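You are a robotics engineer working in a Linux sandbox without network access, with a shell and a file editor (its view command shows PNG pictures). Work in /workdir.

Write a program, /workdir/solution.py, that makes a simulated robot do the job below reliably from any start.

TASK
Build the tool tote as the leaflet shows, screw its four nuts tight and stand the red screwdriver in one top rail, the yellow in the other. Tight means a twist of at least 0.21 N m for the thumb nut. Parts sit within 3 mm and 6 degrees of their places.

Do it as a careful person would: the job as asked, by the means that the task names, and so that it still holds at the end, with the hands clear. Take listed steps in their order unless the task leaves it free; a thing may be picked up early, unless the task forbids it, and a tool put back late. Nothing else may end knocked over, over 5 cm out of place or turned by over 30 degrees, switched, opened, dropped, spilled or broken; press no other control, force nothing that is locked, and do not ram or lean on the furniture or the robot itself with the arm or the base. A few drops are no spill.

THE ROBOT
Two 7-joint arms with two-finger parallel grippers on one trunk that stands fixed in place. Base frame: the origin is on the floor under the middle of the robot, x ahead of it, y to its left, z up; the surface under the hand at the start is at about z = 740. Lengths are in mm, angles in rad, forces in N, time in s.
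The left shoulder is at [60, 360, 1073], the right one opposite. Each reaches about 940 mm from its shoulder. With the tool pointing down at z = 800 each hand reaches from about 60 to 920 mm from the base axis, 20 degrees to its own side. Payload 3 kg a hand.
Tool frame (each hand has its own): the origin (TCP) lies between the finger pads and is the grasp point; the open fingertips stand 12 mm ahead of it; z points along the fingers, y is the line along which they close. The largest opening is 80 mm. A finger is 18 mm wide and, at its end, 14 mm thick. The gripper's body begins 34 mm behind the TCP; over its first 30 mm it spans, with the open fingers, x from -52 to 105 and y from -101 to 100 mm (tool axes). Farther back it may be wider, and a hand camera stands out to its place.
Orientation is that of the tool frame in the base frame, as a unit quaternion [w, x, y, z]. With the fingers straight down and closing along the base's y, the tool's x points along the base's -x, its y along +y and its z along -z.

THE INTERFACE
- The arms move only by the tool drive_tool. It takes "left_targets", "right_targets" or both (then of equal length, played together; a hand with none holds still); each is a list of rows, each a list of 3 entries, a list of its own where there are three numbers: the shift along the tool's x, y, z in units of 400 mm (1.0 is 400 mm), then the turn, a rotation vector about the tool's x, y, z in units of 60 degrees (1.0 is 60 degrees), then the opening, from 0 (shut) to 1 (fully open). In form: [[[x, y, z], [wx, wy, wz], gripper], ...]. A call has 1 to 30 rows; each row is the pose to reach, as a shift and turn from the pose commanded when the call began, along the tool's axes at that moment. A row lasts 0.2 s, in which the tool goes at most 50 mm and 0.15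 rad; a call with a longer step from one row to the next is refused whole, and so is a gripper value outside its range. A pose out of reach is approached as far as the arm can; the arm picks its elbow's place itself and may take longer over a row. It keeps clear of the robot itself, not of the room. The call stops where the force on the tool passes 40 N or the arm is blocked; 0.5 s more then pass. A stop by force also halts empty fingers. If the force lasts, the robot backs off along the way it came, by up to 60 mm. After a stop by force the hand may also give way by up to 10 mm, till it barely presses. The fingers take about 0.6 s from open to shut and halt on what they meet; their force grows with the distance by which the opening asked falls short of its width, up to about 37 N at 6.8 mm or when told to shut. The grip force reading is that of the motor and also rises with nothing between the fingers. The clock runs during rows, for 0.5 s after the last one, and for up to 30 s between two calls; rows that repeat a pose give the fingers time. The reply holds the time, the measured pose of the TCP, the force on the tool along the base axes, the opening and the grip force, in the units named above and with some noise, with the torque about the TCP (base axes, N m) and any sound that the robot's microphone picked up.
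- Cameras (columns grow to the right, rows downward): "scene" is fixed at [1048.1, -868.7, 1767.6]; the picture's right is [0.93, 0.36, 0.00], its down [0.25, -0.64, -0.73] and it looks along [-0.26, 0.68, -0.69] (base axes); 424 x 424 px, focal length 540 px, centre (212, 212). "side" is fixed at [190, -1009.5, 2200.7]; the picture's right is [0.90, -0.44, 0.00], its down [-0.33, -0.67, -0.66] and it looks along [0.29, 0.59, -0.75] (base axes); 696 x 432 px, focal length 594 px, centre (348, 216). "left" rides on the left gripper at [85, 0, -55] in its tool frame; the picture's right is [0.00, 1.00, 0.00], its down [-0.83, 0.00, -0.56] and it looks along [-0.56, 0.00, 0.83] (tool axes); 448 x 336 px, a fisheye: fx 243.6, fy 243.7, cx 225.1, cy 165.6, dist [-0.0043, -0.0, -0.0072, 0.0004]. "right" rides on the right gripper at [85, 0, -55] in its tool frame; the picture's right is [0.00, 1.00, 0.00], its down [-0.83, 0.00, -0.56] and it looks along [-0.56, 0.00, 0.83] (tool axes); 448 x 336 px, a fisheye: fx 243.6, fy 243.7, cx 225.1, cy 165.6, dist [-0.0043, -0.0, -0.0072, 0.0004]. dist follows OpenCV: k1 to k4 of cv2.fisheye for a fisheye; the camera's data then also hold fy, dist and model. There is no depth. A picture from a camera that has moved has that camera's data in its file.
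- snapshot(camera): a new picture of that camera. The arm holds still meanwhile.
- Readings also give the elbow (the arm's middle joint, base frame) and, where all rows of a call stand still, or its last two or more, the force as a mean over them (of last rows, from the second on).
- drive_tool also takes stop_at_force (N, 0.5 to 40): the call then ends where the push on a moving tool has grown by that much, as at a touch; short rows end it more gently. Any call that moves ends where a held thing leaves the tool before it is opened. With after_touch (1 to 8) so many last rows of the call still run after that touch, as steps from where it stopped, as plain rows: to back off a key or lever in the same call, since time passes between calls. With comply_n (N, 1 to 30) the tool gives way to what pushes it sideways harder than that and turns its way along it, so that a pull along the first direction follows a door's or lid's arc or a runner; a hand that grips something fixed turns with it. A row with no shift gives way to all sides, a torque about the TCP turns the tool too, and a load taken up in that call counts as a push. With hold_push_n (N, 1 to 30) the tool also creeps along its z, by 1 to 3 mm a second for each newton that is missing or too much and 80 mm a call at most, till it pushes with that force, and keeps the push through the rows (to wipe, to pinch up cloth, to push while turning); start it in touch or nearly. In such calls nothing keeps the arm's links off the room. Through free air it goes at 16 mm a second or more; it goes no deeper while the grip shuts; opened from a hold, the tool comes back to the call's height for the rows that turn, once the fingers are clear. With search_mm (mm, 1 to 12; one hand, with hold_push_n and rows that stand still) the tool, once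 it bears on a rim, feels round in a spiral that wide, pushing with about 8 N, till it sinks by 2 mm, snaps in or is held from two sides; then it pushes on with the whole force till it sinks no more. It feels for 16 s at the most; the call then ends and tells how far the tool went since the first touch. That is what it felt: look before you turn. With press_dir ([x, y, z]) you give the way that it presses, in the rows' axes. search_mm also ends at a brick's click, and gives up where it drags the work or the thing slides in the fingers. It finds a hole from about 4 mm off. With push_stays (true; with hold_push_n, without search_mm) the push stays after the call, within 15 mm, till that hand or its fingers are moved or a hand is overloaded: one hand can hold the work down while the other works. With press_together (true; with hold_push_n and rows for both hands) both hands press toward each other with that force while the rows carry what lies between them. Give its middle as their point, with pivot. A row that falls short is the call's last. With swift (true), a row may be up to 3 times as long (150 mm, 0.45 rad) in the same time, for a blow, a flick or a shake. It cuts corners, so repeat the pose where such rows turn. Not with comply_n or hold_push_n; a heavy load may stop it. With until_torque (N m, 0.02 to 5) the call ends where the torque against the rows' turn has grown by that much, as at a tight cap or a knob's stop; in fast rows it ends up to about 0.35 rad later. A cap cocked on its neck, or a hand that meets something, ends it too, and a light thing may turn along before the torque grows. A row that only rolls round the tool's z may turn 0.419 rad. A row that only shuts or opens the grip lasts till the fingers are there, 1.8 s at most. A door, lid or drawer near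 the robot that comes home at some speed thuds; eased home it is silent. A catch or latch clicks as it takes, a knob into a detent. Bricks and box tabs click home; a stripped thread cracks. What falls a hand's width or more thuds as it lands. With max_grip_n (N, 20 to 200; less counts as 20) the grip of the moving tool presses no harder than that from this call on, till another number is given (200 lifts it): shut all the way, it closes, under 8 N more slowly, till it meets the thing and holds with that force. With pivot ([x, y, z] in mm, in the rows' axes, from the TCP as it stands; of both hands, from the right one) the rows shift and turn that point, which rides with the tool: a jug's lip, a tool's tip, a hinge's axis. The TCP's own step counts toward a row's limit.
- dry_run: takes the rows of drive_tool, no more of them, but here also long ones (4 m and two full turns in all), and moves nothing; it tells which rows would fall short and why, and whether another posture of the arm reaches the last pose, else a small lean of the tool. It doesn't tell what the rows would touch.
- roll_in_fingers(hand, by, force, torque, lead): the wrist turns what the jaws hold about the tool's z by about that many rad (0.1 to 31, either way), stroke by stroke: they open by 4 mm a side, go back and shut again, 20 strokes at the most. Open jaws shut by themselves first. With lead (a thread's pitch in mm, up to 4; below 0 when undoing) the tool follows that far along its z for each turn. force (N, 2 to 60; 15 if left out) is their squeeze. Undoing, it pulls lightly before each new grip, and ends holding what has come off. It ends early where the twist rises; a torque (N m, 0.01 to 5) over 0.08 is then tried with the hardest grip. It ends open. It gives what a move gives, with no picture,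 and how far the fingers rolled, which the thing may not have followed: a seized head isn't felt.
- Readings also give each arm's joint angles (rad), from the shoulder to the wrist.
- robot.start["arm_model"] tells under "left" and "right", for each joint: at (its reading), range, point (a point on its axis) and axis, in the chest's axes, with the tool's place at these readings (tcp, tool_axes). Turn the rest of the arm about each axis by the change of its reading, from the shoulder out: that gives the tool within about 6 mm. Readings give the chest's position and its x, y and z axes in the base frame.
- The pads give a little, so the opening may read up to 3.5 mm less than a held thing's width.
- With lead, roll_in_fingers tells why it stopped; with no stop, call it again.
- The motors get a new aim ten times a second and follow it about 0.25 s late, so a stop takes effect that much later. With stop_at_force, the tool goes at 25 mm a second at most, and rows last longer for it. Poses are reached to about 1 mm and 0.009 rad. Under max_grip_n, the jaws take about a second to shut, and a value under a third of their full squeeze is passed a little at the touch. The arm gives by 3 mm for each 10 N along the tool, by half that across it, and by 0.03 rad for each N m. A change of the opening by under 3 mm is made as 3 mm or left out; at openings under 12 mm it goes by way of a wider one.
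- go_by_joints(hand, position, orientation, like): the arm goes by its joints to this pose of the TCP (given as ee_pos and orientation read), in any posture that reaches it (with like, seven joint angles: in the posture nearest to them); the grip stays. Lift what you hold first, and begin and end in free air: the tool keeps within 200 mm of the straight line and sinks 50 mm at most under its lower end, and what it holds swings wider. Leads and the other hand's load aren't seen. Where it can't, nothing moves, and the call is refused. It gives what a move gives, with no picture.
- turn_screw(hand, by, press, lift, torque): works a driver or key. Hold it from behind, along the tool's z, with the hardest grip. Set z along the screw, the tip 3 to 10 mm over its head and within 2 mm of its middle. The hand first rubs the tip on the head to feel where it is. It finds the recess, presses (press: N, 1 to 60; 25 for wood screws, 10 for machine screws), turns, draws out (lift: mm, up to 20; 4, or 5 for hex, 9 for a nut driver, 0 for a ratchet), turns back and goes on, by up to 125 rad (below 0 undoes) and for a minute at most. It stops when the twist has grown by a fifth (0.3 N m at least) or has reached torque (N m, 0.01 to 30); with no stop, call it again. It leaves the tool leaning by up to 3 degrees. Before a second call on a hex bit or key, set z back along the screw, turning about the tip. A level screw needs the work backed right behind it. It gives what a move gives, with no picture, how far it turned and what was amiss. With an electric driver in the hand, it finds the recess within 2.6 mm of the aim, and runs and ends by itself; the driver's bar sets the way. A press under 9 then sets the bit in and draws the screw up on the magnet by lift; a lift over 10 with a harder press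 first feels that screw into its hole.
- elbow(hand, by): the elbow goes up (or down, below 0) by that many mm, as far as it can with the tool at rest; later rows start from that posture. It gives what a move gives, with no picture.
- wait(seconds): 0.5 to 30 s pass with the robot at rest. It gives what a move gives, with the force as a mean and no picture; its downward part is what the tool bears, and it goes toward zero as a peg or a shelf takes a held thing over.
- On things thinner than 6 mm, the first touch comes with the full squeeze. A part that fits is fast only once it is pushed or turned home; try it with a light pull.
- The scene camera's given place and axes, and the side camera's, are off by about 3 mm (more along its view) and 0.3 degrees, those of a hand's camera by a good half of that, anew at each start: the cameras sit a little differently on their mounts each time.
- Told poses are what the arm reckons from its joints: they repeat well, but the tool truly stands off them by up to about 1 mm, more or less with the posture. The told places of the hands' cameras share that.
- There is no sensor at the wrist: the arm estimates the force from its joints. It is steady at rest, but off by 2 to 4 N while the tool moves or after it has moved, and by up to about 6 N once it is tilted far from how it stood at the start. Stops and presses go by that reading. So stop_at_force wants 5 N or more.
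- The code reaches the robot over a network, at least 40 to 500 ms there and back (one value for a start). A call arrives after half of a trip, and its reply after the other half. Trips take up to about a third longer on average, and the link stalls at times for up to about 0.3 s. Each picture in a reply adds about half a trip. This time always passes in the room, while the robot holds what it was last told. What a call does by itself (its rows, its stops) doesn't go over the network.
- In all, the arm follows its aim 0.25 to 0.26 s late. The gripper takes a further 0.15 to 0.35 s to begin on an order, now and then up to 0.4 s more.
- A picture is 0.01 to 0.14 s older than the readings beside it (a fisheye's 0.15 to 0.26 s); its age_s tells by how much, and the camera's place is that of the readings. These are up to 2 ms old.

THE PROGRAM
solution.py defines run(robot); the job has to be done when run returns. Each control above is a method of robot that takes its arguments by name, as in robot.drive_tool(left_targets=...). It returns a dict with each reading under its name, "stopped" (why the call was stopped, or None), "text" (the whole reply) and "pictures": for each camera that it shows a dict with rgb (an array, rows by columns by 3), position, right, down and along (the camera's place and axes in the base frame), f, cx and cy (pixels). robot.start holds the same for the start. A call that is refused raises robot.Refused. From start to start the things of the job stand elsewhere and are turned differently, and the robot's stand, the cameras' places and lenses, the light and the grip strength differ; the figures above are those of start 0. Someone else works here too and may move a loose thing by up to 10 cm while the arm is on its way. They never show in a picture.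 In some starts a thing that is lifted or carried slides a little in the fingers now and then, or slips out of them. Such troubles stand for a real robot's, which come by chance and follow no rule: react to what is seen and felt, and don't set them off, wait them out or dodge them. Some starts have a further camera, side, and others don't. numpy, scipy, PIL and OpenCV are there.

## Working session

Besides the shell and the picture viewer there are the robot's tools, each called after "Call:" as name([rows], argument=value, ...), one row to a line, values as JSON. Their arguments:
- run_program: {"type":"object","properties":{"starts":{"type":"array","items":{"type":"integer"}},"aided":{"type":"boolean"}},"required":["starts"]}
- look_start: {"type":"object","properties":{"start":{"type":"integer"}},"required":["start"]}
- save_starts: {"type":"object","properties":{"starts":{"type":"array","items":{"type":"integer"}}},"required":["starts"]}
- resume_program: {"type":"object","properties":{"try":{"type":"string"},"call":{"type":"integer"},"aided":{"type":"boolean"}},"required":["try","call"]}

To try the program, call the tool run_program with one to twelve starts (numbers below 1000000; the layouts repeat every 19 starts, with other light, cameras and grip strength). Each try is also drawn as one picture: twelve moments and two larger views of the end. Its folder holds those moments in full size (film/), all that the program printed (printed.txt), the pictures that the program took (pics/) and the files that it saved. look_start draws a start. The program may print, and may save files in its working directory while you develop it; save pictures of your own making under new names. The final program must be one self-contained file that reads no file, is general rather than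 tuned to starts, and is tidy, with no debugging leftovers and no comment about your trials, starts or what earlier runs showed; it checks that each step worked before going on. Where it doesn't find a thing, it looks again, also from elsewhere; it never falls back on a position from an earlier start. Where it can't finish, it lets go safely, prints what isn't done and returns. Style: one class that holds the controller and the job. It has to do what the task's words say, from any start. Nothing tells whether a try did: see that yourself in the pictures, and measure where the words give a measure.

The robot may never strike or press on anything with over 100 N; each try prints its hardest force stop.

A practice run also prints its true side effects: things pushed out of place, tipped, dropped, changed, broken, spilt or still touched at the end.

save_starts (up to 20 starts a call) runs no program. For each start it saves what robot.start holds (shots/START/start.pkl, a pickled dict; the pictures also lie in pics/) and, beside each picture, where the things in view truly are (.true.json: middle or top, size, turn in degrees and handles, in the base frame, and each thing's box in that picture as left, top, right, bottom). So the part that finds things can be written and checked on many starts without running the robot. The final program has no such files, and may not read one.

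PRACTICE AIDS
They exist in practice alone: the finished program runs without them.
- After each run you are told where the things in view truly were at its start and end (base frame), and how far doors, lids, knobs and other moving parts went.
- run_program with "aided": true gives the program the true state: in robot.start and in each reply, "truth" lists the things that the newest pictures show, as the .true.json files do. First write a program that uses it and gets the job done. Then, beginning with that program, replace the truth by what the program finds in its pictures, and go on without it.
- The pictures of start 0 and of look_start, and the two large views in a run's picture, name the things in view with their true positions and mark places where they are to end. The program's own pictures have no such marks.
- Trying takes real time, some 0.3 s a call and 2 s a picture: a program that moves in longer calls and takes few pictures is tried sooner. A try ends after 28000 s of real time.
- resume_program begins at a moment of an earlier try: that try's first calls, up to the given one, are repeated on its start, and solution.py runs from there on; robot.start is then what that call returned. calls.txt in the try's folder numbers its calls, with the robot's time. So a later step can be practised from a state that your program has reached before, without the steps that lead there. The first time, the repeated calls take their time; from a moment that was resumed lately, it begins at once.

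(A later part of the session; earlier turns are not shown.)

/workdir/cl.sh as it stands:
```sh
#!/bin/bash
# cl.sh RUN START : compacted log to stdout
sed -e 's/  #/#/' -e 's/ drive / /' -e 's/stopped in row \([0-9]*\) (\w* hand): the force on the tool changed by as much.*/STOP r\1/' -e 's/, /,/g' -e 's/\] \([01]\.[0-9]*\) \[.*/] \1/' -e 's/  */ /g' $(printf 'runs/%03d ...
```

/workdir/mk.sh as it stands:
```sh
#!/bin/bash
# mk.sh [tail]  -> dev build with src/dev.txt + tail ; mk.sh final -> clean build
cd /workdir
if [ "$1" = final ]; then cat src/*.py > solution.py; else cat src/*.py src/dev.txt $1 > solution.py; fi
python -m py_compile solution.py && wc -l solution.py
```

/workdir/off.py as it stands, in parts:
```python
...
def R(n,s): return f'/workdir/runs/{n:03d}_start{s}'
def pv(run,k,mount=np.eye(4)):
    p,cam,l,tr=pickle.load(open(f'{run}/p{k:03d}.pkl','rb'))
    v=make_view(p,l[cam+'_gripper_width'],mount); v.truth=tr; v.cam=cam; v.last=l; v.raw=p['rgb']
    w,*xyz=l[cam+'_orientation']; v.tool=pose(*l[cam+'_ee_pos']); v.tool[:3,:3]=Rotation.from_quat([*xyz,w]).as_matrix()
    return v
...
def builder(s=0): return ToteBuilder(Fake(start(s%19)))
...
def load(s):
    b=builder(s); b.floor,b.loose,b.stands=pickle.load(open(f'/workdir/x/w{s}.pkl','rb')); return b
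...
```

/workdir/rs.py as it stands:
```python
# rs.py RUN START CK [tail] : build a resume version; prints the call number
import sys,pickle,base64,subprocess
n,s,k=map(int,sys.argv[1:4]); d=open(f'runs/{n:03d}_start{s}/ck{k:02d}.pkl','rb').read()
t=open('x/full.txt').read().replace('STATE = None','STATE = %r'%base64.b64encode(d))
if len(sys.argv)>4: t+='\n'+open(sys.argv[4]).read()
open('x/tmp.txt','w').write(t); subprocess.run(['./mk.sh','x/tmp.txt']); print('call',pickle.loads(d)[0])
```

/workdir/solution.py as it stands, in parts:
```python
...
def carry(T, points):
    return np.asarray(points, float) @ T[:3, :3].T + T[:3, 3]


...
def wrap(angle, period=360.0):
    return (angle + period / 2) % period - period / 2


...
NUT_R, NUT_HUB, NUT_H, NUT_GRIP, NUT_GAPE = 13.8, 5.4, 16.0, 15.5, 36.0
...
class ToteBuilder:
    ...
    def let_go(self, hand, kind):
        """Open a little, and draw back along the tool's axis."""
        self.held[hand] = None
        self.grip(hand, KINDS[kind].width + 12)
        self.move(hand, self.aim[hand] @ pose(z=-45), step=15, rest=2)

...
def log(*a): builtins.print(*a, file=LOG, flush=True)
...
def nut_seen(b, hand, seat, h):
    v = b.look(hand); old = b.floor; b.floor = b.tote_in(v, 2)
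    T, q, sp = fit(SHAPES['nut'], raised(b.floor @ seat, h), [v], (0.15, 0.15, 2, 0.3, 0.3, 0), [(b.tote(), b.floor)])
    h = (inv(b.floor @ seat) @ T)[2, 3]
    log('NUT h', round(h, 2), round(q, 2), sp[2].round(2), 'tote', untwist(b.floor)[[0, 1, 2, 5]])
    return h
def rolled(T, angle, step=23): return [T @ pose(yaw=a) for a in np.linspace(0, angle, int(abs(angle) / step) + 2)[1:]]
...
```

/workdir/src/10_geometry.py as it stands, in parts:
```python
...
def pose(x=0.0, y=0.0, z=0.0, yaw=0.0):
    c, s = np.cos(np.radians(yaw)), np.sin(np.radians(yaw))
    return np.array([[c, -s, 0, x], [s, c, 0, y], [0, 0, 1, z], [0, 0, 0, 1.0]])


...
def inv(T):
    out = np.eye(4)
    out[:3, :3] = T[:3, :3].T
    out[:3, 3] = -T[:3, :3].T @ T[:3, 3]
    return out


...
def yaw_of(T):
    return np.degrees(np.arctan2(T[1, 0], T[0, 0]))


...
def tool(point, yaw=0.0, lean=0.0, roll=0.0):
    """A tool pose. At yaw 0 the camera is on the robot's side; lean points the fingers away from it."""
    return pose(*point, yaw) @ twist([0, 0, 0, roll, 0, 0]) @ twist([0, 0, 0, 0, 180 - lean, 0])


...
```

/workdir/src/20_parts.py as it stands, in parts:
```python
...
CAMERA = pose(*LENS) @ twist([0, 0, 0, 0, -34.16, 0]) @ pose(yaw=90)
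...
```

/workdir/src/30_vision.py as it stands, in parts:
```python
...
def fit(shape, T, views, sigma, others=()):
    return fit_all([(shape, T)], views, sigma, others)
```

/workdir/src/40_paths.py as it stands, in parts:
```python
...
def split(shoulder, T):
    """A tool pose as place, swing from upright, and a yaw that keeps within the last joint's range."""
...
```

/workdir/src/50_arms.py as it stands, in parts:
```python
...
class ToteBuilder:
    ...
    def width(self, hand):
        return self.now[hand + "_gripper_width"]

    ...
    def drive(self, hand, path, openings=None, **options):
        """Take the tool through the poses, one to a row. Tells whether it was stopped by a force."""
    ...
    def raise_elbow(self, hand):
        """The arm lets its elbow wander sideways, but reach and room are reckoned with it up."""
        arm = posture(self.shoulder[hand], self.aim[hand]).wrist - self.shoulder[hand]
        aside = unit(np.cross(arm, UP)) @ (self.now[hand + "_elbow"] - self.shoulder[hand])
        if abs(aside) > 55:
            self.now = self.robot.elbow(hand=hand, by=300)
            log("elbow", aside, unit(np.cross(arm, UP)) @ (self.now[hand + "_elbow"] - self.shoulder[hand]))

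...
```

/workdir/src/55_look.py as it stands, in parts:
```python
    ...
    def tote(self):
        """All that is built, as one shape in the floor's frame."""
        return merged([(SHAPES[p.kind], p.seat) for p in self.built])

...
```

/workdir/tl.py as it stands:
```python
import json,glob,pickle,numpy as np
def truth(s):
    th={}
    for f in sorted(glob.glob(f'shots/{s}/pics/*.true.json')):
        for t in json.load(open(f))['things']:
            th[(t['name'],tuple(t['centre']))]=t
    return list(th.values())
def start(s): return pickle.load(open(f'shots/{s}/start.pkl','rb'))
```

```bash
cd /workdir; ./cl.sh 18 3 | grep -v ' pic \|^tote' | sed -e 's/stopped in row \([0-9]*\) (\w* hand): the torque grew.*/TORQ r\1/' | cut -c1-200 | head -150; cat runs/018_start3/printed.txt; ls runs/018_start3 | grep -v pkl
```

```text
== ck0 call 460 t=723.6 built 13 cpu 1
swing 135.23854111198352 15.238541111983523
#461 t=734.5 r [17] p=[569.2,-283.8,865.4] F=[1.3,-0.6,1.2] T=[0.11,0.3,0.19] w=49.1 g=0.2 
#462 t=736.3 elbow r [300] p=[569.1,-284.6,864.9] F=[1.3,-0.4,0.2] T=[-0.01,0.19,0.1] w=49.1 g=0.0 right hand out of reach,approached as far as the arm can: row 1
elbow -214.88459838801123 -54.585231796822505
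sight nut [ 0.86 2.77 0.12 -0. -0. 0. ] 0.77
#464 t=738.1 r [5] p=[569.8,-281.0,799.9] F=[1.4,-1.3,-0.7] T=[0.11,0.23,0.27] w=49.1 g=0.1 
sight nut [ 0.12 -0.1 0.31 0.01 0. -0. ] 0.77
#466 t=739.1 r [1] p=[570.0,-281.7,783.4] F=[0.8,-1.1,-0.1] T=[-0.03,0.19,0.12] w=49.1 g=0.0 
#467 t=742.1 r [12,8] p=[569.9,-280.9,755.3] F=[1.1,-1.2,-0.2] T=[0.19,0.18,0.17] w=49.1 g=0.0 
#468 t=743.5 r [2] p=[569.9,-280.9,755.3] F=[1.1,-1.2,-0.2] T=[0.19,0.18,0.17] w=26.5 g=43.6 
#469 t=744.7 r [3] p=[569.5,-281.2,776.9] F=[0.9,-1.2,0.0] T=[0.14,0.16,0.04] w=26.5 g=44.2 
#470 t=747.9 r [13] p=[653.2,-128.9,893.2] F=[1.1,-0.3,0.4] T=[0.03,0.24,0.08] w=26.5 g=43.5 
#471 t=749.2 elbow r [300] p=[653.2,-129.8,893.4] F=[1.7,-0.8,0.7] T=[0.16,0.29,0.15] w=26.5 g=43.8 right hand out of reach,approached as far as the arm can: row 1
elbow -95.10333069882368 -38.09564010115772
held nut [ 0.39 0.24 -1.14 -0.02 -0.63 0. ] 0.7
miss 0.26 26.6
#473 t=750.9 r [3] p=[653.1,-129.8,866.3] F=[2.1,-1.9,-0.6] T=[0.21,0.29,0.21] w=26.5 g=44.6 
held nut [ 0.27 0.05 -0.15 0.05 0.08 0. ] 0.71
miss 1.08 -0.8
#475 t=752.4 r [2] p=[652.8,-128.7,865.9] F=[2.4,-1.9,-0.6] T=[0.17,0.28,0.26] w=26.5 g=44.1 
#476 t=754.1 r [7,5] p=[652.4,-129.2,859.5] F=[2.8,-1.4,-0.7] T=[0.08,0.47,0.26] w=26.5 g=44.1 STOP r6
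height nut 5.37905203988214
#477 t=755.7 r [5,5] p=[652.4,-129.2,859.4] F=[0.5,-2.1,5.6] T=[0.06,0.47,0.29] w=26.5 g=43.7 
height nut pushed 5.279052039882117
NUT h 4.85 0.43 0.14 tote [651.95 -0.81 741.82 118.12]
#479 t=761.2 r [3,5,4] p=[650.8,-130.2,859.4] F=[2.7,-1.5,-0.6] T=[0.06,0.39,0.18] w=26.5 g=44.4 stopped in row 3 (right hand): it sank and bears again,or is held from two sides; the commanded pose is
height nut searched 5.322804685722417 stopped in row 3 (right hand): it sank and bears again,or is held from two sides; the commanded pose is now the measured one
NUT h 4.85 0.54 0.14 tote [651.38 -1.61 741.62 117.62]
#481 t=765.5 r [16,5] p=[652.7,-130.5,859.2] F=[5.0,0.3,6.4] T=[-0.21,0.28,0.15] w=26.5 g=43.9 
height nut turned 4.979052039882163
#482 t=767.1 r [2] p=[652.8,-130.5,859.2] F=[1.6,0.6,1.0] T=[-0.14,0.17,0.14] w=36.5 g=0.1 
NUT h 4.5 0.74 0.11 tote [652.1 -1.71 742.27 117.42]
#484 t=771.0 r [10] p=[649.9,-129.7,858.6] F=[2.0,-1.4,-0.1] T=[0.08,0.35,0.17] w=26.5 g=44.1 
#485 t=772.9 r [6,0.3] p=[650.3,-131.4,858.2] F=[0.0,-2.4,0.6] T=[0.16,0.01,0.15] w=26.5 g=43.7 
stroke 0 0.67 4.17 False
#486 t=777.0 r [10] p=[651.1,-131.9,860.6] F=[0.4,-3.7,0.3] T=[0.16,0.33,0.17] w=26.5 g=43.9 
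#487 t=779.2 r [6,0.3] p=[650.1,-131.0,860.3] F=[-2.8,-3.5,0.3] T=[0.18,0.2,0.16] w=26.5 g=43.8 
stroke 1 1.0 3.83 False
#488 t=782.9 r [10] p=[651.1,-131.2,859.8] F=[0.8,-1.1,0.3] T=[-0.06,0.1,0.13] w=26.5 g=43.9 
#489 t=785.8 r [6,0.3] p=[651.1,-130.8,859.5] F=[2.1,-0.6,1.3] T=[0.21,0.03,0.12] w=26.5 g=44.1 
stroke 2 1.33 3.5 False
#490 t=790.2 r [10] p=[651.0,-131.0,861.1] F=[-0.4,-0.2,1.8] T=[-0.01,0.17,0.21] w=26.2 g=44.1 
#491 t=792.0 r [6,0.3] p=[651.8,-130.9,860.9] F=[0.6,-2.1,2.2] T=[0.23,0.21,0.12] w=26.2 g=44.2 
stroke 3 1.67 3.17 False
NUT h 2.96 0.53 0.14 tote [651.83 -1.55 742.13 117.68]
#493 t=796.1 r [10] p=[651.2,-131.0,859.0] F=[-0.1,-1.4,0.8] T=[0.03,0.08,0.25] w=26.5 g=44.1 
#494 t=797.9 r [6,0.3] p=[651.4,-131.1,858.7] F=[-2.6,-1.9,-1.1] T=[0.03,0.3,0.23] w=26.5 g=44.1 
stroke 4 2.0 2.62 False
#495 t=801.5 r [10] p=[651.5,-131.1,858.8] F=[-0.3,-1.1,0.2] T=[-0.15,0.09,0.21] w=26.5 g=43.8 
#496 t=803.5 r [6,0.3] p=[651.3,-131.0,858.6] F=[1.6,0.3,0.3] T=[0.06,0.33,0.24] w=26.5 g=43.7 
stroke 5 2.34 2.29 False
#497 t=807.1 r [10] p=[651.1,-131.0,858.4] F=[2.2,-1.6,0.2] T=[0.26,0.32,0.04] w=26.5 g=43.8 
#498 t=810.0 r [6,0.3] p=[651.3,-130.9,858.1] F=[1.3,0.1,-0.3] T=[-0.02,0.21,0.16] w=26.5 g=43.7 
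stroke 6 2.67 1.96 False
#499 t=814.0 r [10] p=[651.4,-130.7,858.9] F=[-0.6,-2.9,0.8] T=[0.17,0.2,0.11] w=26.5 g=44.1 
#500 t=815.8 r [6,0.3] p=[651.4,-130.7,858.7] F=[1.2,-1.5,-0.7] T=[0.03,0.12,0.15] w=26.5 g=43.9 
stroke 7 3.0 1.62 False
NUT h 1.79 0.49 0.14 tote [652.39 -1.61 742.37 117.48]
#502 t=820.5 r [10] p=[651.4,-130.8,859.7] F=[1.0,-1.4,2.1] T=[-0.04,0.25,0.11] w=26.2 g=44.3 
#503 t=822.7 r [6,0.3] p=[651.8,-131.1,859.4] F=[1.4,-0.1,2.4] T=[0.0,0.26,0.15] w=26.2 g=44.3 
stroke 8 3.33 1.45 False
#504 t=826.5 r [10] p=[651.2,-130.6,857.9] F=[1.3,-1.3,0.5] T=[0.01,0.27,0.2] w=26.5 g=43.8 
#505 t=828.3 r [6,0.3] p=[651.3,-130.8,857.6] F=[3.2,-1.4,0.0] T=[0.16,0.32,0.13] w=26.5 g=43.7 
stroke 9 3.67 1.12 False
#506 t=831.9 r [10] p=[651.6,-131.1,857.7] F=[-0.7,-1.4,2.0] T=[-0.07,0.27,0.1] w=26.5 g=44.3 
#507 t=834.6 r [6,0.3] p=[650.8,-130.7,857.4] F=[-4.9,-0.6,1.8] T=[-0.18,-0.07,0.18] w=26.5 g=43.7 
stroke 10 4.0 0.79 False
NUT h 0.81 0.71 0.13 tote [653.02 -1.27 742.45 117.09]
#509 t=838.9 r [10] p=[651.0,-130.8,857.3] F=[1.3,-1.4,-0.2] T=[0.13,0.16,0.09] w=26.5 g=44.4 
#510 t=846.0 r [20,0.3] p=[651.0,-130.6,857.0] F=[0.0,-0.2,-0.3] T=[0.02,0.15,0.3] w=26.5 g=44.4 
#511 t=847.0 r [1,0.3] p=[651.0,-130.6,857.0] F=[1.6,-1.2,0.6] T=[0.2,0.2,0.23] w=26.5 g=43.6 
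stroke 11 4.34 0.48 False
NUT h 0.33 0.71 0.14 tote [652.38 -1.35 742.57 117.4 ]
#513 t=850.7 r [10] p=[651.0,-130.5,857.4] F=[-1.2,-2.5,-0.1] T=[0.2,0.15,0.15] w=26.5 g=43.9 
#514 t=855.7 r [20,0.3] p=[651.3,-130.5,857.1] F=[0.4,0.4,0.5] T=[-0.06,-0.08,0.17] w=26.5 g=43.9 
#515 t=856.5 r [1,0.3] p=[651.3,-130.5,857.1] F=[1.8,-0.4,0.6] T=[0.01,0.22,0.09] w=26.5 g=44.2 
stroke 12 4.67 -0.0 False
NUT h 0.03 0.62 0.14 tote [652.39 -1.32 742.71 117.36]
#517 t=860.5 r [10] p=[650.7,-130.2,856.8] F=[1.5,-0.6,-0.1] T=[0.12,0.33,0.23] w=26.5 g=43.9 
#518 t=865.1 r [20,0.3] p=[651.8,-130.3,856.7] F=[1.1,-0.9,1.2] T=[-0.05,0.28,0.04] w=26.5 g=44.2 
#519 t=865.9 r [1,0.3] p=[651.8,-130.4,856.7] F=[3.2,-1.4,0.2] T=[-0.02,0.25,0.08] w=26.5 g=43.9 
stroke 13 5.0 -0.3 False
NUT h -0.2 0.65 0.14 tote [652.48 -1.23 742.59 117.33]
#521 t=869.9 r [10] p=[650.5,-130.2,856.5] F=[-0.9,-1.2,0.7] T=[0.06,0.17,0.27] w=26.5 g=44.1 
#522 t=874.5 r [20,0.3] p=[651.8,-130.3,856.3] F=[0.8,-0.6,0.5] T=[0.08,0.21,0.17] w=26.5 g=43.6 
#523 t=875.3 r [1,0.3] p=[651.6,-130.4,856.3] F=[1.2,-1.0,0.7] T=[0.09,0.14,0.18] w=26.5 g=43.9 
stroke 14 5.33 -0.53 False
NUT h -0.53 0.58 0.14 tote [652.34 -1.51 742.53 117.26]
#525 t=879.4 r [10] p=[650.3,-130.8,856.8] F=[0.6,-1.3,-0.8] T=[0.09,0.23,0.1] w=26.5 g=43.5 
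#526 t=884.0 r [20,0.3] p=[650.7,-130.8,856.5] F=[2.1,-2.7,-0.7] T=[0.22,0.35,0.22] w=26.5 g=44.2 
#527 t=884.8 r [1,0.3] p=[650.7,-130.8,856.5] F=[2.3,-2.1,-0.5] T=[0.11,0.26,0.22] w=26.5 g=43.8 
stroke 15 5.67 -0.87 False
NUT h -0.94 0.55 0.15 tote [652.29 -1.37 742.63 117.32]
#529 t=889.0 r [10] p=[651.2,-130.8,856.7] F=[-0.4,-3.5,1.1] T=[0.22,0.09,0.2] w=26.2 g=44.6 
#530 t=894.0 r [20,0.3] p=[651.5,-130.7,856.5] F=[0.3,-1.1,0.4] T=[0.07,0.03,0.11] w=26.2 g=43.9 
#531 t=894.8 r [1,0.3] p=[651.5,-130.7,856.5] F=[0.9,-2.1,1.0] T=[0.08,0.02,0.07] w=26.2 g=44.0 
stroke 16 6.0 -1.27 False
NUT h -1.13 0.55 0.15 tote [652.84 -1.1 742.48 117.39]
#533 t=898.9 r [10] p=[651.5,-131.0,856.7] F=[0.6,-2.8,0.4] T=[0.12,0.26,0.25] w=26.2 g=44.2 
#534 t=900.9 r [20,0.3] p=[651.4,-131.0,856.7] F=[0.1,-2.3,0.9] T=[0.32,0.13,-0.12] w=26.2 g=43.9 TORQ r6
stroke 17 6.08 -1.21 True
NUT h -1.06 0.7 0.15 tote [651.79 -1.03 741.8 117.26]
#536 t=902.7 r [4] p=[650.9,-131.1,856.7] F=[3.2,-1.6,0.5] T=[0.27,0.22,0.47] w=26.2 g=43.7 
NUT h -0.99 0.61 0.14 tote [651.92 -1.14 741.95 117.05]
#538 t=904.5 r [4] p=[650.9,-131.1,856.7] F=[1.6,-2.1,0.4] T=[0.25,0.43,0.51] w=26.2 g=43.9 
NUT h -1.03 0.71 0.14 tote [652.11 -1.41 741.85 117.02]
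#540 t=906.3 r [4] p=[650.9,-131.2,856.7] F=[3.3,-1.2,0.8] T=[0.35,0.53,0.5] w=26.2 g=43.9 
NUT h -0.95 0.64 0.14 tote [652.25 -1.08 742. 116.99]
#542 t=908.1 r [4] p=[650.9,-131.2,856.7] F=[-5.0,-2.3,2.5] T=[0.15,-0.05,0.49] w=26.2 g=43.9 
NUT h -1.12 0.64 0.15 tote [652.12 -1.11 741.81 117.03]
#544 t=909.8 r [2] p=[651.1,-131.3,856.7] F=[1.3,-1.5,0.1] T=[0.24,0.22,0.25] w=39.4 g=0.1 
#545 t=911.6 r [6] p=[650.6,-130.7,901.1] F=[1.9,-0.7,0.0] T=[0.19,0.24,0.03] w=39.4 g=0.0 
NUT h -0.8 0.82 0.21 tote [652.04 -0.8 741.69 117.08]
== ck1 call 546 t=911.6 built 14 cpu 13
swing 41.78587671414962 -69.21412328585038
#547 t=919.5 r [20] p=[632.4,-206.4,934.6] F=[1.3,-0.3,0.3] T=[0.12,0.29,0.16] w=49.4 g=0.1 
#548 t=921.9 r [9] p=[628.0,-223.8,865.6] F=[1.7,-0.6,1.0] T=[0.14,0.34,0.34] w=49.4 g=0.1 
#549 t=923.5 elbow r [300] p=[627.8,-223.4,865.9] F=[1.9,-0.8,0.1] T=[0.05,0.33,0.13] w=49.4 g=0.0 right hand out of reach,approached as far as the arm can: row 1
elbow -210.52636097985055 -78.87599363186177
sight nut [ 0.99 -1.65 0.09 0. 0. 0. ] 0.72
#551 t=925.3 r [5] p=[628.5,-225.6,801.1] F=[1.4,-1.3,-1.1] T=[0.12,0.17,0.24] w=49.4 g=0.1 
sight nut [ 0.36 0.03 0.34 -0.01 -0. -0. ] 0.82
#553 t=926.3 r [1] p=[629.2,-225.4,784.2] F=[1.1,-0.6,0.1] T=[0.02,0.15,0.19] w=49.4 g=0.1 
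#554 t=929.3 r [12,8] p=[629.4,-225.4,756.0] F=[1.1,-1.1,0.7] T=[0.11,0.18,0.17] w=49.4 g=0.1 
#555 t=930.7 r [2] p=[629.4,-225.3,756.0] F=[1.1,-1.1,0.6] T=[0.12,0.14,0.16] w=27.0 g=43.8 
#556 t=931.9 r [3] p=[629.1,-225.5,778.0] F=[1.2,0.0,0.4] T=[0.0,0.2,0.29] w=27.0 g=44.1 
#557 t=936.7 r [20] p=[548.4,75.2,894.0] F=[1.1,-0.5,0.0] T=[0.07,0.08,0.21] w=27.0 g=44.1 
#558 t=937.5 r [1] p=[545.9,74.3,894.0] F=[1.9,-0.2,-0.3] T=[0.04,0.08,0.15] w=27.0 g=43.8 
#559 t=938.5 elbow r [300] p=[546.0,74.2,893.9] F=[0.7,-0.2,0.3] T=[0.1,0.01,0.24] w=27.0 g=44.3 right hand out of reach,approached as far as the arm can: row 1
elbow -89.25915319740236 -75.87224708210447
held nut [ 0.46 0.28 -1.4 -0.02 -0.73 -0. ] 0.73
miss 2.08 27.3
#561 t=939.7 r [1] p=[545.7,76.1,893.7] F=[0.8,-0.3,0.1] T=[0.13,0.05,0.22] w=27.0 g=44.3 
#562 t=940.9 r [3] p=[545.5,76.6,866.5] F=[1.1,-0.7,0.8] T=[0.02,0.17,0.19] w=27.0 g=44.2 
#563 t=942.0 r [2] p=[545.6,76.5,866.6] F=[1.1,-0.8,0.9] T=[0.04,0.17,0.18] w=27.0 g=43.5 
#564 t=943.0 r [2] p=[546.7,76.6,866.3] F=[0.9,-0.4,0.8] T=[-0.01,0.15,0.2] w=27.0 g=44.1 
#565 t=944.0 r [2] p=[546.3,76.1,866.4] F=[1.8,-0.4,0.4] T=[0.02,0.22,0.09] w=27.0 g=44.1 
held nut [ 0.13 0.05 -0.1 -0.01 -0.03 -0. ] 0.71
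miss 0.48 -0.4
#567 t=945.8 r [7,5] p=[546.7,75.6,862.2] F=[2.8,-1.0,0.4] T=[0.14,0.34,0.14] w=27.0 g=44.2 STOP r4
height nut 8.419745284077408
#568 t=947.4 r [5,5] p=[547.2,75.5,861.8] F=[1.2,-4.9,6.2] T=[0.05,0.37,0.15] w=27.0 g=43.4 
height nut pushed 8.019745284077317
NUT h 8.68 0.4 0.15 tote [652.8 -0.64 742.04 117.07]
#570 t=952.3 r [3,5,4] p=[546.6,75.7,859.6] F=[4.6,0.6,-0.8] T=[0.13,0.26,0.16] w=27.0 g=44.0 stopped in row 3 (right hand): it sank and bears again,or is held from two sides; the commanded pose is no
height nut searched 5.441563892244972 stopped in row 3 (right hand): it sank and bears again,or is held from two sides; the commanded pose is now the measured one
NUT h 6.27 0.72 0.14 tote [652.11 0.19 742.28 116.9 ]
#572 t=956.0 r [14,5] p=[546.1,74.8,859.3] F=[1.1,-4.1,3.1] T=[0.12,-0.16,0.4] w=27.0 g=45.0 
height nut turned 5.541679321750053
calls.txt
film
film.png
log.txt
pics
printed.txt
solution.py
```

```bash
cd /workdir; ./cl.sh 18 3 | grep -v ' pic \|^tote' | sed -e 's/stopped in row \([0-9]*\) (\w* hand): the torque grew.*/TORQ r\1/' | cut -c1-150 | tail -n +151 | grep -B2 -A14 'TORQ\|height nut [0-9]' | grep -v '^stroke.*False' | sed 's/ p=\[[^]]*\]//; s/ g=.*[0-9] / /' | head -190; ./cl.sh 18 3 | grep '^elbow\|^swing\|==' | tr '\n' ';'
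```

```text
NUT h -0.96 0.42 0.14 tote [653.38 -2.18 741.25 116.52]
#620 t=1078.8 r [9] F=[-0.6,0.2,0.3] T=[0.04,0.32,0.17] w=26.7 
#621 t=1082.7 r [19,0.4] F=[0.9,1.4,0.2] T=[-0.37,0.46,0.13] w=26.5 TORQ r15
stroke 18 6.08 -1.18 True
NUT h -1.5 0.48 0.18 tote [654.52 -2.47 741.67 116.86]
#623 t=1084.5 r [4] F=[-2.1,-1.1,2.2] T=[0.0,0.16,0.4] w=26.5 
NUT h -1.17 0.61 0.15 tote [654.33 -2.64 741.88 116.72]
#625 t=1086.3 r [4] F=[-1.8,-1.6,2.2] T=[-0.06,0.16,0.36] w=26.5 
NUT h -1.25 0.68 0.16 tote [654.24 -2.78 741.76 116.76]
#627 t=1088.1 r [4] F=[-0.4,-0.7,1.5] T=[-0.22,0.39,0.52] w=26.5 
NUT h -1.09 0.69 0.15 tote [654.53 -2.41 741.67 116.75]
#629 t=1089.9 r [4] F=[4.4,0.0,0.6] T=[0.15,0.22,0.51] w=26.5 
NUT h -1.14 0.68 0.15 tote [654.43 -2.53 741.62 116.72]
#631 t=1091.5 r [2] F=[1.5,-0.6,0.8] T=[-0.04,0.26,0.27] w=39.4 
#632 t=1093.3 r [6] F=[1.9,0.3,0.1] T=[-0.05,0.23,0.27] w=39.4 
NUT h -1.26 0.69 0.21 tote [654.01 -2.57 741.34 116.74]
== ck2 call 633 t=1093.3 built 15 cpu 22
--
miss 0.41 0.6
#652 t=1125.7 r [7,5] F=[2.4,-0.6,0.0] T=[-0.02,0.34,0.24] w=27.0 STOP r5
height nut 5.449610031767065
#653 t=1127.3 r [5,5] F=[4.0,-1.8,4.1] T=[0.02,0.4,0.27] w=27.0 
height nut pushed 5.449610031767065
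NUT h 5.27 0.68 0.14 tote [652.73 -3.77 742.46 116.41]
#655 t=1131.4 r [16,5] F=[3.3,-1.2,5.2] T=[0.02,0.35,0.1] w=26.7 
height nut turned 5.693247248102011
#656 t=1133.3 r [2] F=[0.7,-0.4,0.5] T=[0.07,0.23,0.12] w=35.9 
NUT h 5.53 0.71 0.12 tote [652.63 -3.23 741.73 116.69]
#658 t=1137.4 r [10] F=[2.3,-2.1,0.6] T=[-0.01,0.08,0.21] w=26.7 
#659 t=1139.6 r [6,0.2] F=[0.2,-2.8,0.4] T=[0.06,0.13,0.28] w=26.7 
#660 t=1143.5 r [10] F=[2.5,-0.5,1.6] T=[-0.15,0.23,0.21] w=26.7 
#661 t=1145.3 r [6,0.2] F=[0.0,-2.2,4.5] T=[0.06,0.22,0.21] w=26.7 
#662 t=1149.4 r [10] F=[0.7,-1.6,0.6] T=[0.24,0.09,0.11] w=26.7 
#663 t=1151.6 r [6,0.2] F=[1.1,-2.4,0.1] T=[0.18,0.26,0.28] w=26.7 TORQ r4
stroke 2 1.2 4.67 True
NUT h 3.57 0.41 0.17 tote [652.13 -2.86 742.46 116.27]
#665 t=1155.7 r [8] F=[3.3,-2.7,0.7] T=[-0.01,0.22,0.3] w=27.0 
#666 t=1157.5 r [6,0.2] F=[2.8,1.3,0.6] T=[0.27,0.18,0.2] w=27.0 
NUT h 4.1 0.81 0.14 tote [651.44 -3.13 742.03 116.16]
#668 t=1162.2 r [10] F=[3.0,-2.9,1.5] T=[0.22,0.2,0.12] w=27.0 
#669 t=1164.6 r [6,0.2] F=[1.8,-1.9,1.9] T=[0.07,0.2,0.27] w=27.0 TORQ r6
stroke 4 1.85 3.78 True
NUT h 3.51 0.47 0.14 tote [651.15 -3.1 741.85 115.96]
#671 t=1168.7 r [10] F=[2.8,-2.3,-0.8] T=[0.16,0.31,0.32] w=27.0 
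#672 t=1170.5 r [6,0.2] F=[-0.1,0.1,-1.1] T=[0.0,0.08,0.03] w=27.0 
#673 t=1174.2 r [10] F=[2.5,-2.6,0.6] T=[0.2,0.2,0.28] w=27.0 
#674 t=1176.0 r [6,0.2] F=[0.8,-1.9,-0.2] T=[0.07,0.17,0.27] w=27.0 
#675 t=1180.1 r [10] F=[1.7,-2.1,-1.0] T=[0.12,0.21,0.19] w=27.0 
#676 t=1182.3 r [6,0.2] F=[0.4,0.1,-0.7] T=[-0.15,0.21,0.26] w=27.0 
NUT h 2.57 0.56 0.15 tote [650.75 -2.34 741.99 115.73]
#678 t=1186.7 r [10] F=[0.8,-3.4,1.6] T=[0.16,0.29,0.35] w=27.0 
#679 t=1188.5 r [6,0.2] F=[1.7,-1.5,0.0] T=[0.11,0.26,0.19] w=27.0 
--
NUT h -0.56 0.54 0.14 tote [647.86 -2.07 742. 115.41]
#704 t=1256.7 r [10] F=[1.7,-0.9,0.5] T=[0.04,0.26,0.14] w=27.0 
#705 t=1259.2 r [20,0.2] F=[0.9,-0.9,-0.2] T=[0.17,0.3,0.33] w=27.0 TORQ r5
stroke 17 5.91 -0.62 True
NUT h -0.55 0.73 0.15 tote [646.87 -1.6 742.41 115.25]
#707 t=1260.9 r [4] F=[0.8,-0.9,0.3] T=[0.16,0.19,0.29] w=27.0 
NUT h -0.57 0.76 0.16 tote [646.86 -1.44 742.82 115.2 ]
#709 t=1262.8 r [4] F=[1.0,-0.4,0.6] T=[0.11,0.21,0.22] w=27.0 
NUT h -0.42 0.71 0.15 tote [646.74 -1.49 742.66 115.2 ]
#711 t=1264.6 r [4] F=[0.6,-0.4,0.4] T=[0.1,0.2,0.19] w=27.0 
NUT h -0.48 0.8 0.15 tote [646.85 -1.47 742.52 115.21]
#713 t=1266.4 r [4] F=[0.9,-0.3,0.0] T=[-0.02,0.22,0.16] w=27.0 
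NUT h -0.38 0.63 0.16 tote [646.57 -1.32 742.59 115.17]
#715 t=1268.0 r [2] F=[0.7,-0.6,0.0] T=[0.01,0.2,0.18] w=40.0 
#716 t=1269.6 r [5] F=[1.0,-1.7,-1.0] T=[0.28,0.28,0.22] w=40.0 
NUT h -0.66 0.68 0.22 tote [646.93 -1.27 742.22 115.26]
== ck3 call 717 t=1269.6 built 16 cpu 29
--
#739 t=1309.0 r [2] F=[1.5,-1.0,-0.3] T=[0.08,0.33,0.21] w=26.5 
#740 t=1310.8 r [7,5] F=[2.2,-0.6,0.3] T=[0.09,0.19,0.35] w=26.5 STOP r6
height nut 5.516419322208208
#741 t=1312.4 r [5,5] F=[0.3,-2.0,3.9] T=[0.12,0.22,0.34] w=26.5 
height nut pushed 5.516419322208208
NUT h 5.49 0.56 0.14 tote [647.24 -1.79 741.44 115.31]
#743 t=1314.8 r [7,5] F=[-2.3,3.7,2.4] T=[-0.42,0.22,0.3] w=26.5 
height nut turned 5.251276207786987
#744 t=1316.4 r [2] F=[1.0,0.0,0.0] T=[0.06,0.27,0.28] w=36.5 
NUT h 5.51 0.78 0.12 tote [647.21 -1.55 742.23 115.3 ]
#746 t=1319.8 r [7] F=[0.6,2.0,0.1] T=[0.07,0.35,0.29] w=27.0 
#747 t=1321.0 r [3,0.3] F=[-0.7,5.2,-1.5] T=[0.08,0.06,0.21] w=27.0 
#748 t=1325.3 r [7] F=[2.3,-2.4,3.4] T=[0.03,0.33,0.33] w=26.5 
#749 t=1326.5 r [3,0.3] F=[2.7,0.8,2.6] T=[0.0,0.41,0.19] w=26.2 
#750 t=1329.9 r [7] F=[0.7,-0.4,1.0] T=[0.1,0.24,0.28] w=27.0 
--
NUT h -0.34 0.72 0.14 tote [654.53 -2.42 742.07 112.38]
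#852 t=1529.4 r [7] F=[-3.0,-1.9,2.8] T=[0.21,0.29,0.18] w=26.5 
#853 t=1530.6 r [3,0.3] F=[1.7,0.0,-1.1] T=[0.08,0.31,0.24] w=26.5 TORQ r3
stroke 44 6.11 -0.42 True
NUT h -0.42 0.73 0.14 tote [655. -2.47 742.28 112.27]
#855 t=1532.5 r [4] F=[3.4,0.2,-0.9] T=[0.37,0.48,0.24] w=26.5 
NUT h -0.32 0.67 0.14 tote [654.89 -2.43 742.12 112.33]
#857 t=1534.2 r [4] F=[1.7,-2.0,-0.3] T=[0.33,0.3,0.16] w=26.5 
NUT h -0.35 0.67 0.14 tote [654.84 -2.58 742.1 112.31]
#859 t=1536.0 r [4] F=[2.4,0.5,-0.3] T=[0.38,0.31,0.44] w=26.5 
NUT h -0.29 0.66 0.14 tote [654.82 -2.6 742.25 112.3 ]
#861 t=1537.8 r [4] F=[2.1,-1.0,-0.4] T=[0.53,0.36,0.27] w=26.5 
NUT h -0.42 0.7 0.14 tote [654.63 -2.56 741.88 112.22]
#863 t=1539.4 r [2] F=[1.2,-0.3,-0.4] T=[0.01,0.22,0.17] w=39.4 
#864 t=1541.2 r [6] F=[2.7,-0.3,0.9] T=[0.02,0.54,0.01] w=39.4 
NUT h -0.5 0.78 0.22 tote [655.29 -2.49 742.17 112.31]
Traceback (most recent call last):
== ck0 call 460 t=723.6 built 13 cpu 1;swing 135.23854111198352 15.238541111983523;elbow -214.88459838801123 -54.585231796822505;elbow -95.10333069882368 -38.09564010115772;== ck1 call 546 t=911.6 built 14 cpu 13;swing 41.78587671414962 -69.21412328585038;elbow -210.52636097985055 -78.87599363186177;elbow -89.25915319740236 -75.87224708210447;== ck2 call 633 t=1093.3 built 15 cpu 22;swing 219.90419571540986 99.90419571540986;elbow -116.92697594387202 -76.66459443093639;== ck3 call 717 t=1269.6 built 16 cpu 29;swing 240.49236416361427 192.49236416361427;elbow -165.50487056026162 -75.09972718741298; (self.screw_on if kind == "nut" else self.put_in)(move); if k == 3: raise Trouble('done');
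```

```bash
cd /workdir; cat > t.py <<'E'
from off import *
import off
off.log=lambda *a:None
for s in (3,13):
  cks=[pickle.load(open(f,'rb')) for f in sorted(glob.glob(R(15,s)+'/ck*.pkl'))]
  b=builder(s); row=[]; lines=open(R(15,s)+'/log.txt').read().split('\n'); ck=-1
  for l in lines:
    if l.startswith('== ck'): ck+=1
    if ' pic ' in l and ck>=0 and l.endswith('right'):
        k=int(l.split()[2]); b.__dict__.update(cks[min(ck,len(cks)-1)][1]); F=cks[min(ck+1,len(cks)-1)][1]['floor']
        v=pv(R(15,s),k,b.mount['right']); v.tool=v.told@inv(CAMERA)
        if k%2: continue
        T,q,sp=fit(b.tote(),pose(*F[:2,3],740.5,yaw_of(F)),[v],(3,3,2,.2,.2,1))
        if q>.55 and sp[2]<.3: row.append(f"{k}:{T[2,3]-740:.1f}({v.tool[0,3]:.0f},{v.tool[1,3]:.0f},{v.tool[2,3]:.0f})")
  print(' '.join(row))
E
python t.py
```

```text
24:0.0(552,-130,916) 26:-0.2(598,-6,943) 28:0.2(600,-7,865) 30:0.2(758,-89,851) 32:-0.5(610,112,918) 34:0.5(721,-150,872) 36:0.7(691,-151,827) 46:0.7(654,-129,942) 48:0.2(653,-130,864) 52:-0.2(760,-76,917) 54:0.6(768,-95,861) 58:-0.2(767,-326,942) 60:-0.4(767,-325,942) 62:-0.4(767,-325,942) 66:-0.3(719,-96,941) 68:-0.3(719,-96,941) 70:-0.2(719,-96,941) 74:1.0(412,-134,980) 84:1.1(507,-88,940) 86:1.0(507,-89,940) 88:1.1(507,-89,940) 92:-0.5(757,-173,941) 94:-0.4(757,-173,941) 96:-0.4(757,-173,941) 98:-0.5(757,-173,941) 102:-1.1(782,-227,941) 106:-1.5(782,-227,941) 110:0.6(454,-115,941) 112:0.7(454,-115,941) 114:0.6(454,-115,941) 122:2.3(572,74,894)
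24:0.4(782,-74,916) 26:-0.3(604,121,943) 28:-0.3(605,121,865) 32:0.4(611,1,918) 34:0.3(799,-168,863) 40:-0.2(600,-10,990) 44:-0.1(602,111,918) 52:-0.0(719,85,945) 54:0.2(719,85,865) 58:-0.8(601,-126,940) 60:-0.8(601,-126,940) 62:-0.7(601,-126,940) 66:-1.4(548,-348,941) 70:-1.3(548,-348,941) 74:-0.1(469,-86,942) 76:-0.2(469,-86,942) 78:-0.2(469,-86,942) 84:0.1(353,-61,941) 86:0.1(353,-61,941) 88:-1.3(353,-61,941) 92:-1.4(582,-210,939) 94:-1.1(582,-210,939) 96:-1.7(582,-210,939) 100:-1.9(568,-266,941) 102:-1.6(568,-266,941) 104:-2.1(568,-266,941) 108:-1.5(433,-129,940) 110:-1.3(433,-129,940) 112:-1.3(433,-129,940) 114:-1.3(433,-129,940) 122:0.3(554,-102,893) 124:0.7(551,-101,868) 130:0.8(544,-99,859)
```

```bash
cd /workdir; sed -i 's/if abs(aside) > 55:/if abs(aside) > 110:/' src/50_arms.py; python - <<'E'
s=open('/workdir/x/e4.txt').read()
s=s.replace("[(0, 0), (2.5, 0), (0, 1.2), (0, 0)][k]","(0, 0)").replace("if k in (0, 1) or self","if self")
i=s.index("    TQ = "); j=s.index('    self.let_go(hand, "nut")')
s=s[:i]+'''    def regrip(**o):
        spot = carry(self.floor @ seat, (0, 0, NUT_GRIP + max(6 - turned / 360, 0) - 1))
        yaw = yaw_of(self.aim[hand] @ inv(tool((0, 0, 0))))
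        at = tool(spot, yaw); back = [self.aim[hand], at] + rolled(at, wrap(yaw - first + 90) - 90)
        self.drive(hand, back + back[-1:] * 2, openings=[NUT_GAPE] * (len(back) + 1) + [0], **o)
    while turned < 5.85 * 360 - 1:
        regrip(); a = min(first - last, 5.85 * 360 - turned)
        self.drive(hand, rolled(self.aim[hand], a)); turned += a
    nut_seen(b, hand, seat, 0)
    G = [200, 20, 28, 200][k]; log('GRIP', G)
    done = False
    for rep in range(6):
        regrip(max_grip_n=G); self.drive(hand, [self.aim[hand]] * 6); nut_seen(b, hand, seat, 0); y0 = yaw_of(self.floor)
        for i in range(int((first - last) / 15)):
            tz = []
            for j in range(3):
                self.drive(hand, [self.aim[hand] @ pose(yaw=5)] * 3); tz.append(self.now[hand + '_torque'][2]); turned += 5
            nut_seen(b, hand, seat, 0); dy = wrap(yaw_of(self.floor) - y0)
            log('CURVE', round(turned / 360, 3), tz, round(dy, 1), self.now[hand + '_grip_force'], self.width(hand))
            done = abs(dy) > 3 or turned > 6.75 * 360
            if done: break
        self.drive(hand, [self.aim[hand]] * 3, openings=[NUT_GAPE] * 3, max_grip_n=200); log('CURVE open', self.now[hand + '_torque'][2])
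        if done: break
'''+s[j:]
s=s.replace("if k == 3: raise","if k == 2: raise")
open('/workdir/x/e5.txt','w').write(s)
E
python rs.py 15 3 18 x/e5.txt; sed -n '/^def screw_on/,$p' solution.py | head -70
```

```text
1697 solution.py
call 459
def screw_on(self, move):
    b = self; k = CNT[0]; CNT[0] += 1
    hand, nut = move.hand, move.part
    seat = inv(self.floor) @ move.place
    first, last = self.swing(hand, seat); log('swing', first, last)
    seat = inv(self.floor) @ tool(carry(move.place, move.grasp[:3, 3]), first) @ inv(move.grasp)
    self.bring_over(move, seat)
    goal = self.line_up(hand, seat @ pose(*(0, 0)), KINDS["nut"].entry + 4, 3)
    self.feel(hand, goal, 5)
    log("height nut", self.tcp(hand)[2, 3] - goal[2, 3])
    self.drive(hand, [self.aim[hand]] * 5, hold_push_n=5)
    log("height nut pushed", self.tcp(hand)[2, 3] - goal[2, 3])
    nut_seen(b, hand, seat, 7)
    if self.tcp(hand)[2, 3] - goal[2, 3] > 7.3:
        self.drive(hand, [self.aim[hand]] * 3, hold_push_n=5, search_mm=4)
        log("height nut searched", self.tcp(hand)[2, 3] - goal[2, 3], self.now['stopped'])
        nut_seen(b, hand, seat, 7)
    self.drive(hand, rolled(self.aim[hand], first - last, 8), hold_push_n=5)
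    h = self.tcp(hand)[2, 3] - goal[2, 3]; log("height nut turned", h)
    self.held[hand] = None
    self.grip(hand, NUT_GAPE)
    h = nut_seen(b, hand, seat, h); turned = first - last
    def regrip(**o):
        spot = carry(self.floor @ seat, (0, 0, NUT_GRIP + max(6 - turned / 360, 0) - 1))
        yaw = yaw_of(self.aim[hand] @ inv(tool((0, 0, 0))))
        at = tool(spot, yaw); back = [self.aim[hand], at] + rolled(at, wrap(yaw - first + 90) - 90)
        self.drive(hand, back + back[-1:] * 2, openings=[NUT_GAPE] * (len(back) + 1) + [0], **o)
    while turned < 5.85 * 360 - 1:
        regrip(); a = min(first - last, 5.85 * 360 - turned)
        self.drive(hand, rolled(self.aim[hand], a)); turned += a
    nut_seen(b, hand, seat, 0)
    G = [200, 20, 28, 200][k]; log('GRIP', G)
    done = False
    for rep in range(6):
        regrip(max_grip_n=G); self.drive(hand, [self.aim[hand]] * 6); nut_seen(b, hand, seat, 0); y0 = yaw_of(self.floor)
        for i in range(int((first - last) / 15)):
            tz = []
            for j in range(3):
                self.drive(hand, [self.aim[hand] @ pose(yaw=5)] * 3); tz.append(self.now[hand + '_torque'][2]); turned += 5
            nut_seen(b, hand, seat, 0); dy = wrap(yaw_of(self.floor) - y0)
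            log('CURVE', round(turned / 360, 3), tz, round(dy, 1), self.now[hand + '_grip_force'], self.width(hand))
            done = abs(dy) > 3 or turned > 6.75 * 360
            if done: break
        self.drive(hand, [self.aim[hand]] * 3, openings=[NUT_GAPE] * 3, max_grip_n=200); log('CURVE open', self.now[hand + '_torque'][2])
        if done: break
    self.let_go(hand, "nut")
    nut_seen(b, hand, seat, 0)
    self.built.append(SimpleNamespace(kind="nut", seat=seat))
    if k == 2: raise Trouble('done')
ToteBuilder.screw_on = screw_on
```

Call:
resume_program(try="015_start3", call=459)

```text
start 3: the program ran to its end; ended at 1479 s after 487 calls; force stops 0; side effects: none; picture: runs/019_start3/film.png
truly, at the start (base frame, mm): tote floor middle [720.0, 44.0, 793.0], turned 175.0 degrees; slotted corner post middle [552.0, -130.0, 777.0], turned -17.0 degrees; slotted corner post middle [801.0, -295.0, 777.0], turned -92.0 degrees; slotted corner post middle [884.0, -86.0, 777.0], turned 32.0 degrees; slotted corner post middle [758.0, -88.0, 777.0], turned 106.0 degrees; long side board middle [722.0, 360.0, 781.0], turned -92.0 degrees; short end board middle [594.0, 294.0, 781.0], turned -92.0 degrees; notched divider middle [657.0, 290.0, 783.0], turned -92.0 degrees; long side board middle [785.0, 358.0, 781.0], turned -92.0 degrees; short end board middle [598.0, 434.0, 781.0], turned -92.0 degrees; notched divider middle [661.0, 434.0, 783.0], turned -92.0 degrees; handle board middle [848.0, 356.0, 820.0], turned -92.0 degrees; top rail middle [722.0, -150.0, 745.0], turned 91.0 degrees; short screwdriver middle [882.0, -384.0, 812.0], turned -92.0 degrees; top rail middle [746.0, -220.0, 745.0], turned -89.0 degrees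; short screwdriver middle [886.0, -296.0, 812.0], turned -92.0 degrees
truly, at the end (base frame, mm): tote floor middle [649.0, -1.0, 793.0], turned 116.0 degrees; slotted corner post middle [545.0, 76.0, 791.0], turned -64.0 degrees; slotted corner post middle [646.0, -131.0, 791.0], turned -64.0 degrees; slotted corner post middle [754.0, -79.0, 791.0], turned 116.0 degrees; slotted corner post middle [653.0, 128.0, 791.0], turned 26.0 degrees; long side board middle [596.0, -27.0, 793.0], turned -64.0 degrees; short end board middle [700.0, -104.0, 793.0], turned -154.0 degrees; notched divider middle [636.0, 26.0, 791.0], turned -154.0 degrees; long side board middle [703.0, 24.0, 793.0], turned -64.0 degrees; short end board middle [600.0, 102.0, 793.0], turned -154.0 degrees; notched divider middle [663.0, -28.0, 791.0], turned -154.0 degrees; handle board middle [649.0, -1.0, 828.0], turned -64.0 degrees; top rail middle [604.0, 92.0, 833.0], turned 116.0 degrees; short screwdriver middle [882.0, -384.0, 812.0], turned -92.0 degrees; top rail middle [695.0, -94.0, 833.0], turned -64.0 degrees; short screwdriver middle [886.0, -296.0, 812.0], turned -92.0 degrees
```

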